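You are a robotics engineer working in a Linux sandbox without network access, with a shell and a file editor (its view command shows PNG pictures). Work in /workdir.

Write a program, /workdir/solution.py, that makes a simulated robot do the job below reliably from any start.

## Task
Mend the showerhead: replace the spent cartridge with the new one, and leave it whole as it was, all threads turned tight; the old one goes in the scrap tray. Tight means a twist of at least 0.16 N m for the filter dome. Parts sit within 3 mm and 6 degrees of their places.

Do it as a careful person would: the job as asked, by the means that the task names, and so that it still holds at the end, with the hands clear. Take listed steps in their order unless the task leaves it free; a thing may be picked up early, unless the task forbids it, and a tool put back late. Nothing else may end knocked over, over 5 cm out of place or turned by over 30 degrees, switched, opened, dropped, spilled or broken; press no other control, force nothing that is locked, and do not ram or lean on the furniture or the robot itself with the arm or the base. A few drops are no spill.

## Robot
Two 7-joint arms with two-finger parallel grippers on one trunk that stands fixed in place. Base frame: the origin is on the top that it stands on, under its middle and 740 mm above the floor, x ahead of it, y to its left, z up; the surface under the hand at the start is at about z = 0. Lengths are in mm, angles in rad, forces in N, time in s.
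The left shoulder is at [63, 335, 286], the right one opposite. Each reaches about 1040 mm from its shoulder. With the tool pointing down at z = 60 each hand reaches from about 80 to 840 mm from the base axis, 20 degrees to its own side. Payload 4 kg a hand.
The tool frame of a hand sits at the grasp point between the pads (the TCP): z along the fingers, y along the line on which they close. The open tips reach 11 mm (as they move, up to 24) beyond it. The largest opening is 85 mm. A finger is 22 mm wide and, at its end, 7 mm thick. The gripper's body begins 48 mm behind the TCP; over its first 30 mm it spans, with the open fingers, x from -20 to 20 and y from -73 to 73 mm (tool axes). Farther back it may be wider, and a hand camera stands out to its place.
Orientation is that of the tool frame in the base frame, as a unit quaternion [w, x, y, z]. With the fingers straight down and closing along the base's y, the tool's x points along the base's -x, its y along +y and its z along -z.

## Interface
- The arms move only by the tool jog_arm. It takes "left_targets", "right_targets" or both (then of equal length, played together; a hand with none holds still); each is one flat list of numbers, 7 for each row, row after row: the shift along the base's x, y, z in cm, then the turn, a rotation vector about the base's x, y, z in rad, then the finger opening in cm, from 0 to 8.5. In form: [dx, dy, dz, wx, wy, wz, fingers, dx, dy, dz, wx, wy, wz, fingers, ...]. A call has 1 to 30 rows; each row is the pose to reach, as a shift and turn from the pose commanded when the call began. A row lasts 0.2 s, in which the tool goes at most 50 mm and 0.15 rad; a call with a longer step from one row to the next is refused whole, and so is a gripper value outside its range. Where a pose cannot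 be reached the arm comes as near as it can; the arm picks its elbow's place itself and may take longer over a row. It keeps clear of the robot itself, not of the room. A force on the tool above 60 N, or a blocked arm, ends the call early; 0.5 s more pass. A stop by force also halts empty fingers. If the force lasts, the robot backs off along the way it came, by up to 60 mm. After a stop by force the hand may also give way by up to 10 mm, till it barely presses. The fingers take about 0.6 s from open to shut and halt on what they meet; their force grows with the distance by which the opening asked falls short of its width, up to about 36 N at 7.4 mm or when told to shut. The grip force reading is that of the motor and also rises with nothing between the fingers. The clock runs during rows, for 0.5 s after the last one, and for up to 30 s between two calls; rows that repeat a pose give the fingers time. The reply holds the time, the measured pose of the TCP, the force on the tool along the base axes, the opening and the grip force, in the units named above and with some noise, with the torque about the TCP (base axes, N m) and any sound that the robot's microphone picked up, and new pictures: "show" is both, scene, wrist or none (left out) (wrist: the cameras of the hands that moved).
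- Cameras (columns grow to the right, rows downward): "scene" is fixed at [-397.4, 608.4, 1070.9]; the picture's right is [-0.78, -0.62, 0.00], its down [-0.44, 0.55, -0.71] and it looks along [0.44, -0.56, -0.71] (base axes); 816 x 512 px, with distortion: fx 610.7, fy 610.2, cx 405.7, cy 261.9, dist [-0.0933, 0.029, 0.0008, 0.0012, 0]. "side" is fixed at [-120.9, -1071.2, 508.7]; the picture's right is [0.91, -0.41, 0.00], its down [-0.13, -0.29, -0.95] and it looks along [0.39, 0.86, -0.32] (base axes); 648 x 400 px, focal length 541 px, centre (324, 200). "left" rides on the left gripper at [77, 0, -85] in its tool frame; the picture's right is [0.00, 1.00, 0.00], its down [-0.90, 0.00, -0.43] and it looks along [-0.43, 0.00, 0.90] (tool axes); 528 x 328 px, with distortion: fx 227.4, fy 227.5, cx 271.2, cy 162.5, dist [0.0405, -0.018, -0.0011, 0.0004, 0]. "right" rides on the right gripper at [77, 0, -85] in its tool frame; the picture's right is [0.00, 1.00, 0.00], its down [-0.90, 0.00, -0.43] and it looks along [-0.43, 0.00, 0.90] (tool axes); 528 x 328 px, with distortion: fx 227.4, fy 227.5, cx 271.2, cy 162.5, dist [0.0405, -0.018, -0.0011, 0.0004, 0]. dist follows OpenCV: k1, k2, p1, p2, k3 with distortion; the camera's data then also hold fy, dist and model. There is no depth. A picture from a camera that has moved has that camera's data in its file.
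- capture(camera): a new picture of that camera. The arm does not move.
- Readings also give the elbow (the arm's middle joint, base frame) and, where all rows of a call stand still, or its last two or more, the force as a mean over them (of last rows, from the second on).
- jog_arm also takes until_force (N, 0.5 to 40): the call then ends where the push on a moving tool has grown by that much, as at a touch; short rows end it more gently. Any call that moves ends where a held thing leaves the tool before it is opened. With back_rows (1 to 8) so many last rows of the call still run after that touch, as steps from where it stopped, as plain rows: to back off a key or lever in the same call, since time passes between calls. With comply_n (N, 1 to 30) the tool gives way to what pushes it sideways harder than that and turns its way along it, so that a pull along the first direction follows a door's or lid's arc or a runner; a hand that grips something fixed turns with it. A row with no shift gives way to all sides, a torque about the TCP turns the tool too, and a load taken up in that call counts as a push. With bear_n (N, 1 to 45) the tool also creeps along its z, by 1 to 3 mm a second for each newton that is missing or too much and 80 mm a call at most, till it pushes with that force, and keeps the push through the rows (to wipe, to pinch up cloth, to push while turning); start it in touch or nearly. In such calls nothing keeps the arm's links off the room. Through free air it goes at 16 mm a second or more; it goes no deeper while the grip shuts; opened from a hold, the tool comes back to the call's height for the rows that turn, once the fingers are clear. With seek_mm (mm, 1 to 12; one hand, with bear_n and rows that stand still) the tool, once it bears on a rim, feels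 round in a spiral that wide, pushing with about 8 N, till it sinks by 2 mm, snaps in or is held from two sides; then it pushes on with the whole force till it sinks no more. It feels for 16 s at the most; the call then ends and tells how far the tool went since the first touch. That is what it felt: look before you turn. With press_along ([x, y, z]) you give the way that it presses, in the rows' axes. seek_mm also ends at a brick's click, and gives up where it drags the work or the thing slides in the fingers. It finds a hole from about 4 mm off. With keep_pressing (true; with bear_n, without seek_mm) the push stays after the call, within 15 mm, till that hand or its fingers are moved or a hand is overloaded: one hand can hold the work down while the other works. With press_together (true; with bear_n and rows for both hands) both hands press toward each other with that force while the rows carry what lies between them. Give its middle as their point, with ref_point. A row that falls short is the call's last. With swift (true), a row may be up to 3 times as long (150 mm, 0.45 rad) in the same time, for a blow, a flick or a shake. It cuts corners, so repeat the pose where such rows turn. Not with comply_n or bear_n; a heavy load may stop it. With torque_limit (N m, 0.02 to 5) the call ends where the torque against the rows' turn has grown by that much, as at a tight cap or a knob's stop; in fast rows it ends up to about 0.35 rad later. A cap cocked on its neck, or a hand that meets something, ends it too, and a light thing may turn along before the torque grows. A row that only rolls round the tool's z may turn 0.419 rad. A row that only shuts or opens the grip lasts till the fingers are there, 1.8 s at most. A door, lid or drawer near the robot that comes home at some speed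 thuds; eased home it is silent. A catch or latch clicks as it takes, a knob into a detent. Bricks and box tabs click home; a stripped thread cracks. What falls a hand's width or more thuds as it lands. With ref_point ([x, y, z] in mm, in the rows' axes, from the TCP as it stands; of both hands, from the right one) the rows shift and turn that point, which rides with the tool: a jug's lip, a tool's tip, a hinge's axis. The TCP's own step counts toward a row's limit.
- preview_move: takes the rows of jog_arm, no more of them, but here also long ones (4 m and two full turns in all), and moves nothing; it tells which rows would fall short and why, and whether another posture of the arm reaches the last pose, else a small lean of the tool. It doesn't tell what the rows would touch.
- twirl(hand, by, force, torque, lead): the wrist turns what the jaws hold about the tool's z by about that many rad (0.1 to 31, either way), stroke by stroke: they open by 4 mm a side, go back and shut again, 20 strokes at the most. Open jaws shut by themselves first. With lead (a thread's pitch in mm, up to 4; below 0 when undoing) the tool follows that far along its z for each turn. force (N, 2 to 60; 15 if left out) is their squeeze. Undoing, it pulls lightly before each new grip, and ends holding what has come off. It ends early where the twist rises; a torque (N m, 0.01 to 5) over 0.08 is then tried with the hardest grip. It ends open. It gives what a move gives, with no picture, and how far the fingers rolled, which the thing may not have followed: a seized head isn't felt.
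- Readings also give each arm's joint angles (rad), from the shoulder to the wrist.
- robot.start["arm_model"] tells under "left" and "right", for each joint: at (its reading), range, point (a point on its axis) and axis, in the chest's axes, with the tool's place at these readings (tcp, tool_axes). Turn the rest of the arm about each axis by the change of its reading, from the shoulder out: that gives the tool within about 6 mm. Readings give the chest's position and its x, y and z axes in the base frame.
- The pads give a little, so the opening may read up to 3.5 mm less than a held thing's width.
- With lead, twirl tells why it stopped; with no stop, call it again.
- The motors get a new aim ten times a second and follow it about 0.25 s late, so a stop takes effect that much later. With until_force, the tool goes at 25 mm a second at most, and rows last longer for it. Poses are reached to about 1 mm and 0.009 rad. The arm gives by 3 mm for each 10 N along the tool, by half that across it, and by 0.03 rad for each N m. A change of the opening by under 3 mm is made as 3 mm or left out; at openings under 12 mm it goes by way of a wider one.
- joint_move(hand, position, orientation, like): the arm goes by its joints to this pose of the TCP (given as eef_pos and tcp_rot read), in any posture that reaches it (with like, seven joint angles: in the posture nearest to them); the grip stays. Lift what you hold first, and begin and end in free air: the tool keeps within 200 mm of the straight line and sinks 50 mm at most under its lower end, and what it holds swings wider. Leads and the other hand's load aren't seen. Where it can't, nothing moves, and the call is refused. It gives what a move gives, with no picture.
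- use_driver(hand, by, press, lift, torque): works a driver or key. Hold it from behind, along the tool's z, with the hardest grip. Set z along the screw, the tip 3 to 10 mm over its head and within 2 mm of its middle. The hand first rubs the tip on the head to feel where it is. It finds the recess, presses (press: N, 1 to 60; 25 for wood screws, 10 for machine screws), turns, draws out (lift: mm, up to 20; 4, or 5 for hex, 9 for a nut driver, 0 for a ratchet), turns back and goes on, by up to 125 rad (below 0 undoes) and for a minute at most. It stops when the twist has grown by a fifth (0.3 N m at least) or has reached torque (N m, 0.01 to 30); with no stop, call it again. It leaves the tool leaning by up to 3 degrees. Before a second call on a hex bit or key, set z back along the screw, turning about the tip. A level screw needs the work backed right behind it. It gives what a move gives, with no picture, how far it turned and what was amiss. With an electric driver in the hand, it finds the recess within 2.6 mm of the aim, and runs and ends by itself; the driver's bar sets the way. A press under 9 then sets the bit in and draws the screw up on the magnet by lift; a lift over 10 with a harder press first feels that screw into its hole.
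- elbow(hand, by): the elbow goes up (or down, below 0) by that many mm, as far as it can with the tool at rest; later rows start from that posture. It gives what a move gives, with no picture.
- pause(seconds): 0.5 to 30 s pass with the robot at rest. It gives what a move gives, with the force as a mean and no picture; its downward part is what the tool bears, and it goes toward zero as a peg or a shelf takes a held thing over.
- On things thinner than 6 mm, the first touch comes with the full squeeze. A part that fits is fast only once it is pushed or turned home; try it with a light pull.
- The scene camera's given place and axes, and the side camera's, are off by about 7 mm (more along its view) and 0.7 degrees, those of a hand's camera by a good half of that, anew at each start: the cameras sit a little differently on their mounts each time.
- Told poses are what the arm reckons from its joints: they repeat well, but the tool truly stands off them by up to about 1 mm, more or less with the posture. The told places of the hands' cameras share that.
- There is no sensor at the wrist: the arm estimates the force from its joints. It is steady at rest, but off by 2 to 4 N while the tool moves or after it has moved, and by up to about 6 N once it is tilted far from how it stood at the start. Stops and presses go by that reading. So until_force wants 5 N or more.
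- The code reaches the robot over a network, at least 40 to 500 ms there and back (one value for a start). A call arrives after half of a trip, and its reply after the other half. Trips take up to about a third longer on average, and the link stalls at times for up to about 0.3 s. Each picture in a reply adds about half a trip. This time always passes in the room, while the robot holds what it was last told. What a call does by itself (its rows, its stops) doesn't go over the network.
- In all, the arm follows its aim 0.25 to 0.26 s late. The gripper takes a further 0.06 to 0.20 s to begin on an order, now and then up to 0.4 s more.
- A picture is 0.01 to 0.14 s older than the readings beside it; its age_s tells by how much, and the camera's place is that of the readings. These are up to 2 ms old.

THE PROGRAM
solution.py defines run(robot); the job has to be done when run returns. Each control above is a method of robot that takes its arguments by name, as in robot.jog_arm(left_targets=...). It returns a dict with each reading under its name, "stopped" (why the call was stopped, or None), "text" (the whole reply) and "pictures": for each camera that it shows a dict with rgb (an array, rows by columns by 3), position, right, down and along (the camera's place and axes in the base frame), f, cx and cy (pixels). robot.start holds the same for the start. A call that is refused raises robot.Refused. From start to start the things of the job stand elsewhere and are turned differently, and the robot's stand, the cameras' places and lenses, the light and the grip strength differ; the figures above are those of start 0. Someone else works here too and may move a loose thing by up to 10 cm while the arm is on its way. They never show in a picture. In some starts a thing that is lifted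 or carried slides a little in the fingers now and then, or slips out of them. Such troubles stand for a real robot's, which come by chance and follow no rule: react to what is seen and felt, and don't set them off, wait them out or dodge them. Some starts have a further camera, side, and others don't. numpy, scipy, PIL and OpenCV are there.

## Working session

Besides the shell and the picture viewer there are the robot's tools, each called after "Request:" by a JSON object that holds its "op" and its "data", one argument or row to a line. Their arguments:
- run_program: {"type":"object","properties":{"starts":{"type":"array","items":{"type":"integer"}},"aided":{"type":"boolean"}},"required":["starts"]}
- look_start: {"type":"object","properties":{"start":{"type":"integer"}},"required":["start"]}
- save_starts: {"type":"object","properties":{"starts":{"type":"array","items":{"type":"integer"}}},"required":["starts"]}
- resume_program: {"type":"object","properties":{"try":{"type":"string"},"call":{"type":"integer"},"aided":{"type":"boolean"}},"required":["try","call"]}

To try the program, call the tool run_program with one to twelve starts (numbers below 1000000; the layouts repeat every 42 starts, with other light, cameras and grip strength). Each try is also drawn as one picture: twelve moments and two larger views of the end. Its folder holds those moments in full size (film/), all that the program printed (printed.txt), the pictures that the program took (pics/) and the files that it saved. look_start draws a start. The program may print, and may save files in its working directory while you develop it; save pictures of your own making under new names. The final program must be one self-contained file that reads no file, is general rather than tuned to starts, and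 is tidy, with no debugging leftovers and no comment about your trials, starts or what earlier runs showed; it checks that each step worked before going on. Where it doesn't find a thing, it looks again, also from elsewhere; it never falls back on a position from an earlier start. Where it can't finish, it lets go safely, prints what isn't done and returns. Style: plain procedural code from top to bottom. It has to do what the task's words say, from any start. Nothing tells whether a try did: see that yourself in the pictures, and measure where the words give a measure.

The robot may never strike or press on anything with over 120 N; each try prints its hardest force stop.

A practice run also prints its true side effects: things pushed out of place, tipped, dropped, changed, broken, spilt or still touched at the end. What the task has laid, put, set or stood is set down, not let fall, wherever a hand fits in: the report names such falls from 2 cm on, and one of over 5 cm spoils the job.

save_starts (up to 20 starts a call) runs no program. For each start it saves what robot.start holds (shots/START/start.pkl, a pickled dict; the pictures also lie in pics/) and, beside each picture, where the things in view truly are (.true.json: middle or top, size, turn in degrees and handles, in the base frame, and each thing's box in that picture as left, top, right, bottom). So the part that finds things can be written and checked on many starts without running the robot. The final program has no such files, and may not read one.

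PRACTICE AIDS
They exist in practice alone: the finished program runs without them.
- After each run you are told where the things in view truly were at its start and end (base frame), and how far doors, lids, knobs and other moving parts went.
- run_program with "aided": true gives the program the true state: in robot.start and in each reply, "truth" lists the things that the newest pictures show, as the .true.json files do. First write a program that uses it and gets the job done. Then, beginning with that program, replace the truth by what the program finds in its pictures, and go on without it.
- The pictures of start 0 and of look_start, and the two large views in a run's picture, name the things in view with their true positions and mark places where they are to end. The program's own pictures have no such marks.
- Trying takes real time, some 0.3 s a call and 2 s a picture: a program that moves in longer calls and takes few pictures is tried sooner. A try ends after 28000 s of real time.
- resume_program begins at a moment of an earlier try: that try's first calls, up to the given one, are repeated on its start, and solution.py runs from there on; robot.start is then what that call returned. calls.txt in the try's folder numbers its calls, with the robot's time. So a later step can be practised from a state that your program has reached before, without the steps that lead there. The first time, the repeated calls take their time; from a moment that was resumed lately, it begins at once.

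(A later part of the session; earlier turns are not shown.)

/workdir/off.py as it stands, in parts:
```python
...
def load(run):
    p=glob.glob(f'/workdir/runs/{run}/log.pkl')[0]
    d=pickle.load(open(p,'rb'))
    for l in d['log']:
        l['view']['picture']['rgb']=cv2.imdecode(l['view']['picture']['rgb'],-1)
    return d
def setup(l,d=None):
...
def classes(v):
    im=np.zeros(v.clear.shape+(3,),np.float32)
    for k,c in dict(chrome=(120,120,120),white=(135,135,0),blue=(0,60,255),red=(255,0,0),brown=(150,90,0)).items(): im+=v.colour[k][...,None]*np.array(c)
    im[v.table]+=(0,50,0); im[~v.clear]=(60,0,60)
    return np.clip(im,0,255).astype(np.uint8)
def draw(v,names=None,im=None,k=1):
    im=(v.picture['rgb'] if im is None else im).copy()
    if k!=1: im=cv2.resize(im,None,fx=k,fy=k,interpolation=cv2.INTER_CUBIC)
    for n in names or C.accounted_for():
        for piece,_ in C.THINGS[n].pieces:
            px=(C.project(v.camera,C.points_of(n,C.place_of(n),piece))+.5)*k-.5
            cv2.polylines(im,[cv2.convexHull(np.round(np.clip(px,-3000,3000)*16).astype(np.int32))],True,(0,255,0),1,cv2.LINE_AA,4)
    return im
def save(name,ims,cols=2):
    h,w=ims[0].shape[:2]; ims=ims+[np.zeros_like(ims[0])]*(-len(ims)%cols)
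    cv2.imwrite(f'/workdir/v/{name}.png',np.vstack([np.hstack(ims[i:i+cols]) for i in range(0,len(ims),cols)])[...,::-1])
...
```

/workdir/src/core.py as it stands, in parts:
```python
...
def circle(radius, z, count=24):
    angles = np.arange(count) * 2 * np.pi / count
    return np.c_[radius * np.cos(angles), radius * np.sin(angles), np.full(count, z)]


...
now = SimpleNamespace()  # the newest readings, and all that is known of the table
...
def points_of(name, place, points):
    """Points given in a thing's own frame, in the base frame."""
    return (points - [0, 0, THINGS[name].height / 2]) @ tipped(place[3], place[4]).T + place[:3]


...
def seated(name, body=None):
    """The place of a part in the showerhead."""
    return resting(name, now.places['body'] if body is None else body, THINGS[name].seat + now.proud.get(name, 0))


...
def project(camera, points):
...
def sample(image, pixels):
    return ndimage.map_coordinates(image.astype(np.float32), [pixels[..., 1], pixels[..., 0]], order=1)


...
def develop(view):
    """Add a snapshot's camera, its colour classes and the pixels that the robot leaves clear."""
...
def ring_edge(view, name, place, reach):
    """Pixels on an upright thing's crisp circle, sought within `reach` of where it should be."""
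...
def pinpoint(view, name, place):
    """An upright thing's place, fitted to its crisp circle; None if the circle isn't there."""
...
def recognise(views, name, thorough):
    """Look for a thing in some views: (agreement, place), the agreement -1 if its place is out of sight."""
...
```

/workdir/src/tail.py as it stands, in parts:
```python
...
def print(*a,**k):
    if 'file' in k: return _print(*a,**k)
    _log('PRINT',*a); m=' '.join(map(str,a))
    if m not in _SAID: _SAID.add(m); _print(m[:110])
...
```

View /workdir/runs/024_start48/film.png

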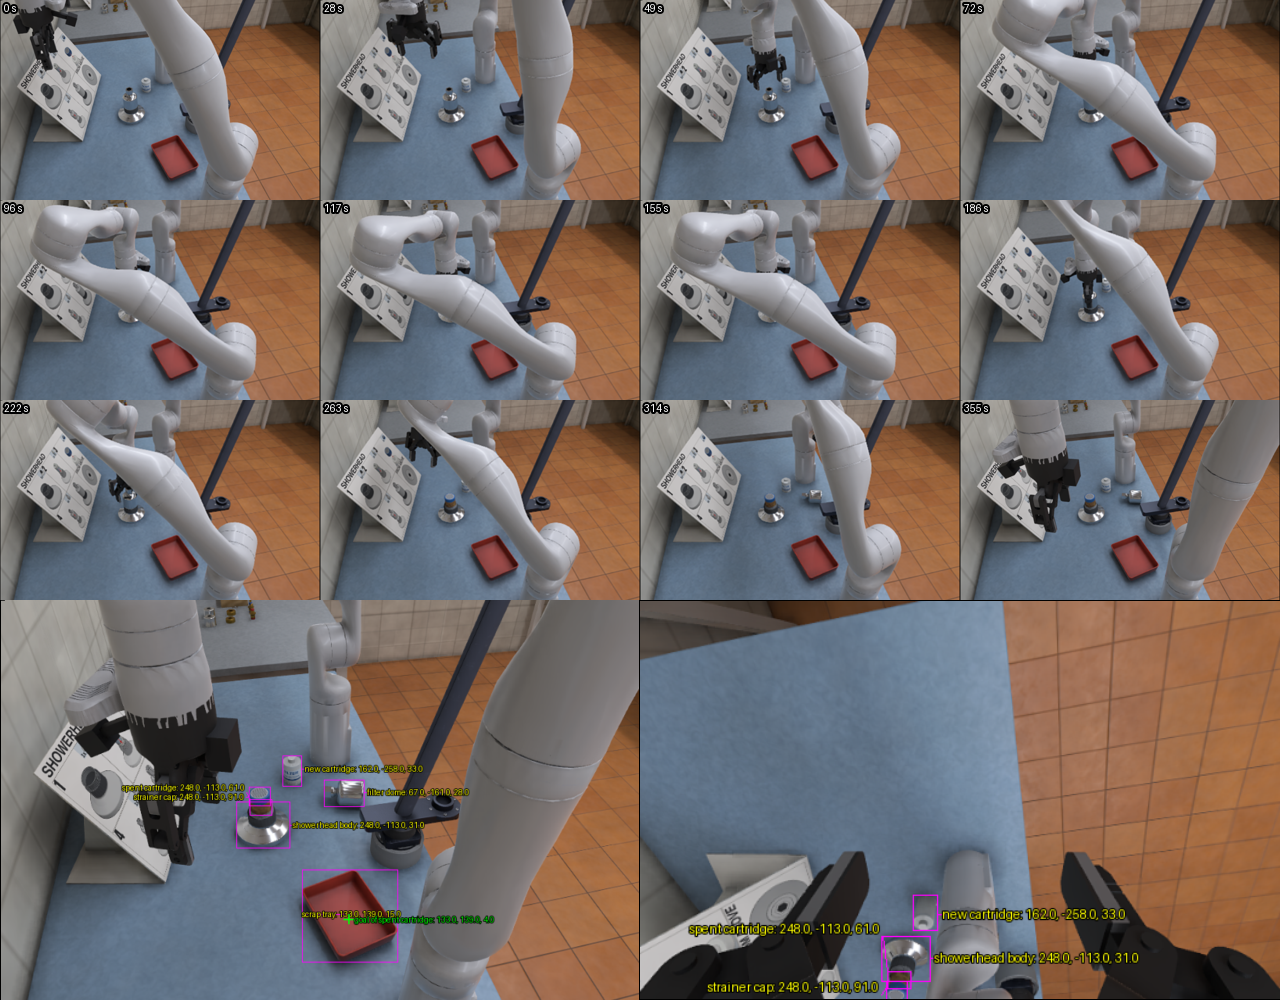

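```bash
cd /workdir && cat off.py && cat bench.py && cat t7.py
```

```text
# offline helpers: load core as module, load logs
import sys, pickle, cv2, numpy as np, glob
from types import SimpleNamespace as NS
sys.path.insert(0,'/workdir/src')
import core as C
from core import now
np.set_printoptions(suppress=True, precision=2, linewidth=200)
def load(run):
    p=glob.glob(f'/workdir/runs/{run}/log.pkl')[0]
    d=pickle.load(open(p,'rb'))
    for l in d['log']:
        l['view']['picture']['rgb']=cv2.imdecode(l['view']['picture']['rgb'],-1)
    return d
def setup(l,d=None):
    vars(now).update(proud={},stuck=set(),tried=[],refuted=[],parked=set(),measured=set(),still_to_undo=0,tight_top=None,**{k:np.zeros(C.GROUND.shape[:2],bool) for k in('table','open','visited')})
    vars(now).update(pickle.loads(pickle.dumps(l['state'])))
    if d and d['maps']['table'] is not None:
        vars(now).update(d['maps'])
        if 'top' not in d['maps']:
            from scipy import ndimage
            table = ndimage.binary_opening(now.table, C.disc(1)); now.top = ndimage.distance_transform_edt(ndimage.distance_transform_edt(~table) * 5 < 80) * 5 > 75
    return NS(**l['view'])
def classes(v):
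    im=np.zeros(v.clear.shape+(3,),np.float32)
    for k,c in dict(chrome=(120,120,120),white=(135,135,0),blue=(0,60,255),red=(255,0,0),brown=(150,90,0)).items(): im+=v.colour[k][...,None]*np.array(c)
    im[v.table]+=(0,50,0); im[~v.clear]=(60,0,60)
    return np.clip(im,0,255).astype(np.uint8)
def draw(v,names=None,im=None,k=1):
    im=(v.picture['rgb'] if im is None else im).copy()
    if k!=1: im=cv2.resize(im,None,fx=k,fy=k,interpolation=cv2.INTER_CUBIC)
    for n in names or C.accounted_for():
        for piece,_ in C.THINGS[n].pieces:
            px=(C.project(v.camera,C.points_of(n,C.place_of(n),piece))+.5)*k-.5
            cv2.polylines(im,[cv2.convexHull(np.round(np.clip(px,-3000,3000)*16).astype(np.int32))],True,(0,255,0),1,cv2.LINE_AA,4)
    return im
def save(name,ims,cols=2):
    h,w=ims[0].shape[:2]; ims=ims+[np.zeros_like(ims[0])]*(-len(ims)%cols)
    cv2.imwrite(f'/workdir/v/{name}.png',np.vstack([np.hstack(ims[i:i+cols]) for i in range(0,len(ims),cols)])[...,::-1])
def mapim():
    im=np.zeros(now.table.shape+(3,),np.uint8)
    im[now.to_wall>0]=(60,60,60); im[now.to_unknown>0]=(60,60,160); im[now.table&(now.to_unknown>0)]=(160,200,160)
    for n,p in now.places.items():
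        c=np.round((p[:2]-C.GROUND[0,0,:2])/C.CELL).astype(int); cv2.circle(im,(int(c[1]),int(c[0])),int(C.THINGS[n].radius/5),(255,0,0),1)
    return cv2.resize(im[::-1,::-1],None,fx=2,fy=2,interpolation=cv2.INTER_NEAREST)
# true / false recognition scores over logged views:  python bench.py 'runs glob'
from off import *
from multiprocessing import Pool
import os
def tplace(n,t): return np.r_[t['centre'],np.radians(t['yaw']) if n=='tray' else 0,0]
def one(run):
    d=load(run); out=[]; last=None
    for i,l in enumerate(d['log']):
        if 'wanted' not in l: continue
        v=setup(l,d); T=l['truth']
        if last is not None and np.allclose(last,v.tool[0],atol=4): continue
        last=v.tool[0]
        for n,t in T.items():
            if n in now.places and n not in now.stack and not C.is_held(n) and t['tilt']<3: now.places[n]=tplace(n,t); now.lost.discard(n)
        C.develop(v)
        for n in list(now.places):
            if n in now.stack or C.is_held(n) or (n in T and T[n]['tilt']>3): continue
            true=now.places[n].copy(); lost=set(now.lost)
            a,p=C.recognise([v],n,False) if n in T and n not in lost else (-1,None)
            e=C.apart(p,true) if p is not None else 0
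            ex=C.pinpoint(v,n,p) if p is not None and p[4]==0 and C.THINGS[n].ring and np.linalg.norm(p[:3]-v.camera.position)<330 else None
            # false candidates: hide the true thing as if it were something else
            cl=v.clear; v.clear=cl&~cv2.dilate(C.covered_by(v,[n]+(now.stack if n=='body' else [])).astype(np.uint8),C.disc(4)).astype(bool); now.lost.add(n)
            b,q=C.recognise([v],n,True); v.clear=cl; now.lost=lost
            out.append((run,i,n,l['wanted']==n,a,e,p[4] if p is not None else 0,-1 if ex is None else C.apart(ex,true),b,q))
    return out
if __name__=='__main__':
    runs=[os.path.basename(p) for g in sys.argv[1:] for p in sorted(glob.glob('runs/'+g))]
    R=sum(Pool(os.cpu_count()).map(one,runs),[])
    for n in C.THINGS:
        r=[x for x in R if x[2]==n]; w=[x for x in r if x[3] and x[4]>-1]; s=[x for x in r if x[4]>-1]
        print(n,len(r),'wanted',len(w),'true pct',np.percentile([x[4] for x in w] or [0],[0,5,50]),'any',np.percentile([x[4] for x in s] or [0],[0,5,50]),'false',np.percentile([x[8] for x in r] or [0],[90,99,100]),'pin err',np.percentile([x[7] for x in w] or [0],[5,50,95,100]))
        f=lambda x:f"{x[0][:3]}_{x[0][9:]}#{x[1]}"
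        print('   low:',*[f'{f(x)} {x[4]:.2f}' for x in sorted(w,key=lambda x:x[4])[:3]],'| off:',*[f'{f(x)} {x[4]:.2f} e{x[5]:.0f} t{x[6]:.0f}' for x in sorted([x for x in s if x[4]>.5],key=lambda x:-x[5])[:4]])
        print('   false:',*[f'{f(x)} {x[8]:.2f} {x[9][:2].round()}' for x in sorted(r,key=lambda x:-x[8])[:5] if x[9] is not None])
from off import *
import time
runs=['021_start52']+[f'022_start{i}' for i in list(range(42,52))+[54]]+[f'023_start{i}' for i in [53]+list(range(55,66))]
def prep(run):
    d=load(run); L=d['log']; setup(L[0]); now.places={}; now.lost=set(); now.tone={}; now.mount={}; views=[]
    for i,h in enumerate(C.HANDS):
        own=[NS(**l['view']) for l in L[3*i:3*i+3]]
        now.tone[h]=C.table_tone([v.picture for v in own]); now.mount[h]=C.pad_mount(own); views+=[C.develop(v) for v in own]
    truth={}
    for l in L[:6]: truth.update(l['truth'])
    info=[]
    for v in views: C.chart(v)
    for name in ('tray','body','new'):
        value,place=C.recognise(views,name,True); now.places[name]=place
        info.append(f"{name} {value:.2f} e{C.apart(place,truth[name]['centre']):.0f} t{place[4]:.0f}" if name in truth and place is not None else f'{name} {value:.2f} ?')
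    for v in views: C.chart(v)
    return info
if __name__=='__main__':
    S={}
    for run in runs:
        print(run,*prep(run),sep=' | '); S[run]=dict(vars(now))
    pickle.dump(S,open('states.pkl','wb'))
```

```bash
cd /workdir && cat > t9.py <<'E'
from off import *
run=sys.argv[1]; idx=[int(a) for a in sys.argv[2:]]
d=load(run); ims=[]
for i in idx:
    l=d['log'][i]; v=setup(l,d); C.develop(v)
    ims+=[draw(v),classes(v)]
save('a',ims,2)
E
python t9.py 024_start48 21 20 26
```

```text
(no output)
```

View /workdir/v/a.png

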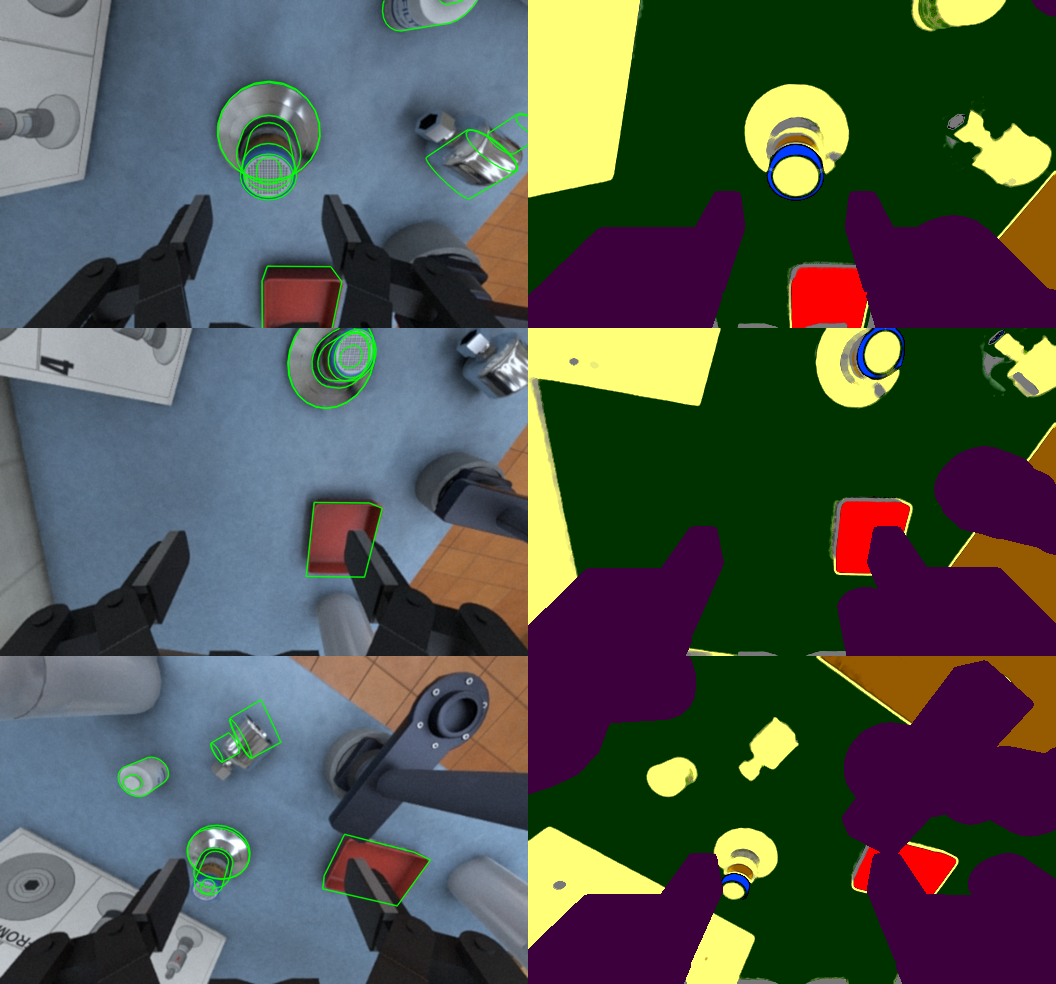

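```bash
cd /workdir && cat > t10.py <<'E'
from off import *
for run in ['024_start43','024_start44','024_start46','024_start48']:
    d=load(run)
    for i,l in enumerate(d['log']):
        if l['state']['stack'][-1:]==['cap'] and 'wanted' in l and l['state']['held'] is None:
            v=setup(l,d); C.develop(v)
            val,p=C.recognise([v],'body',False)
            if val<.5: continue
            ex=C.pinpoint(v,'body',p)
            if ex is None: continue
            now.places['body']=ex
            place=C.seated('cap')
            cs=[C.sample(v.colour['blue'],C.project(v.camera,C.points_of('cap',place,C.circle(r,14)))).mean() for r in (17,18,19.3,20.5)]
            e=C.pinpoint(v,'cap',place)
            print(run,i,v.tool[0],np.round(cs,2),None if e is None else (e-place)[:2],len(C.ring_edge(v,'cap',place,5)), v.colour['blue'].max())
d=load('024_start48'); ims=[]
for i in (21,22,26,27):
    l=d['log'][i]; v=setup(l,d); C.develop(v)
    c=C.project(v.camera,np.array([67,-161,28.])).astype(int); im=cv2.copyMakeBorder(v.picture['rgb'],70,70,70,70,0)
    ims.append(cv2.resize(im[c[1]:c[1]+140,c[0]:c[0]+140],None,fx=3,fy=3,interpolation=cv2.INTER_CUBIC))
l=d['log'][21]; v=setup(l,d); C.develop(v); ims.append(cv2.resize(v.picture['rgb'][135:205,233:303],None,fx=6,fy=6,interpolation=cv2.INTER_CUBIC))
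save('a',ims,3)
E
python t10.py
```

```text
024_start43 16 [ 233.2 -349.   154.2] [0.06 0.36 0.71 0.46] [0.36 0.66] 72 1.0
024_start43 17 [ 233.1 -349.7  109.4] [0.1  0.44 0.76 0.44] [0.28 0.81] 72 1.0
024_start43 37 [ 231.1 -348.4  155.1] [0.   0.27 0.65 0.42] [ 0.   -0.61] 72 1.0
024_start44 19 [180.2 210.9 116.3] [0. 0. 0. 0.] None 0 1.0
024_start44 20 [180.5  29.6 154.1] [0.   0.5  0.9  0.46] [-0.19 -0.14] 72 1.0
024_start44 21 [179.2  33.9 109. ] [0.01 0.49 0.92 0.46] [ 0.07 -0.3 ] 72 1.0
024_start44 42 [179.3  34.4 155.2] [0.02 0.43 0.87 0.47] [-0.46  0.29] 72 1.0
024_start44 43 [180.1 209.9 116.2] [0. 0. 0. 0.] None 0 0.0
024_start46 17 [190.1 -28.7 154. ] [0.   0.21 0.75 0.43] [-0.19 -0.14] 72 1.0
024_start46 18 [189.3 -29.8 109.5] [0.   0.32 0.81 0.43] [-0.43 -0.14] 72 1.0
024_start46 51 [191.1 -29.5 155.2] [0.   0.23 0.86 0.54] [-0.01 -0.43] 72 1.0
024_start46 52 [  39.5 -164.2   88.5] [0.3  0.29 0.29 0.28] [0.7  3.99] 43 1.0
024_start48 15 [ 249.1 -113.3  259.7] [0. 0. 0. 0.] [ 5.13 -2.28] 39 0.0
024_start48 20 [299.5   4.6 259.3] [0.02 0.26 0.67 0.43] [ 0.66 -0.56] 72 1.0
024_start48 21 [ 248.6 -115.4  153.8] [0.08 0.37 0.49 0.4 ] [ 0.3  -1.28] 72 1.0
```

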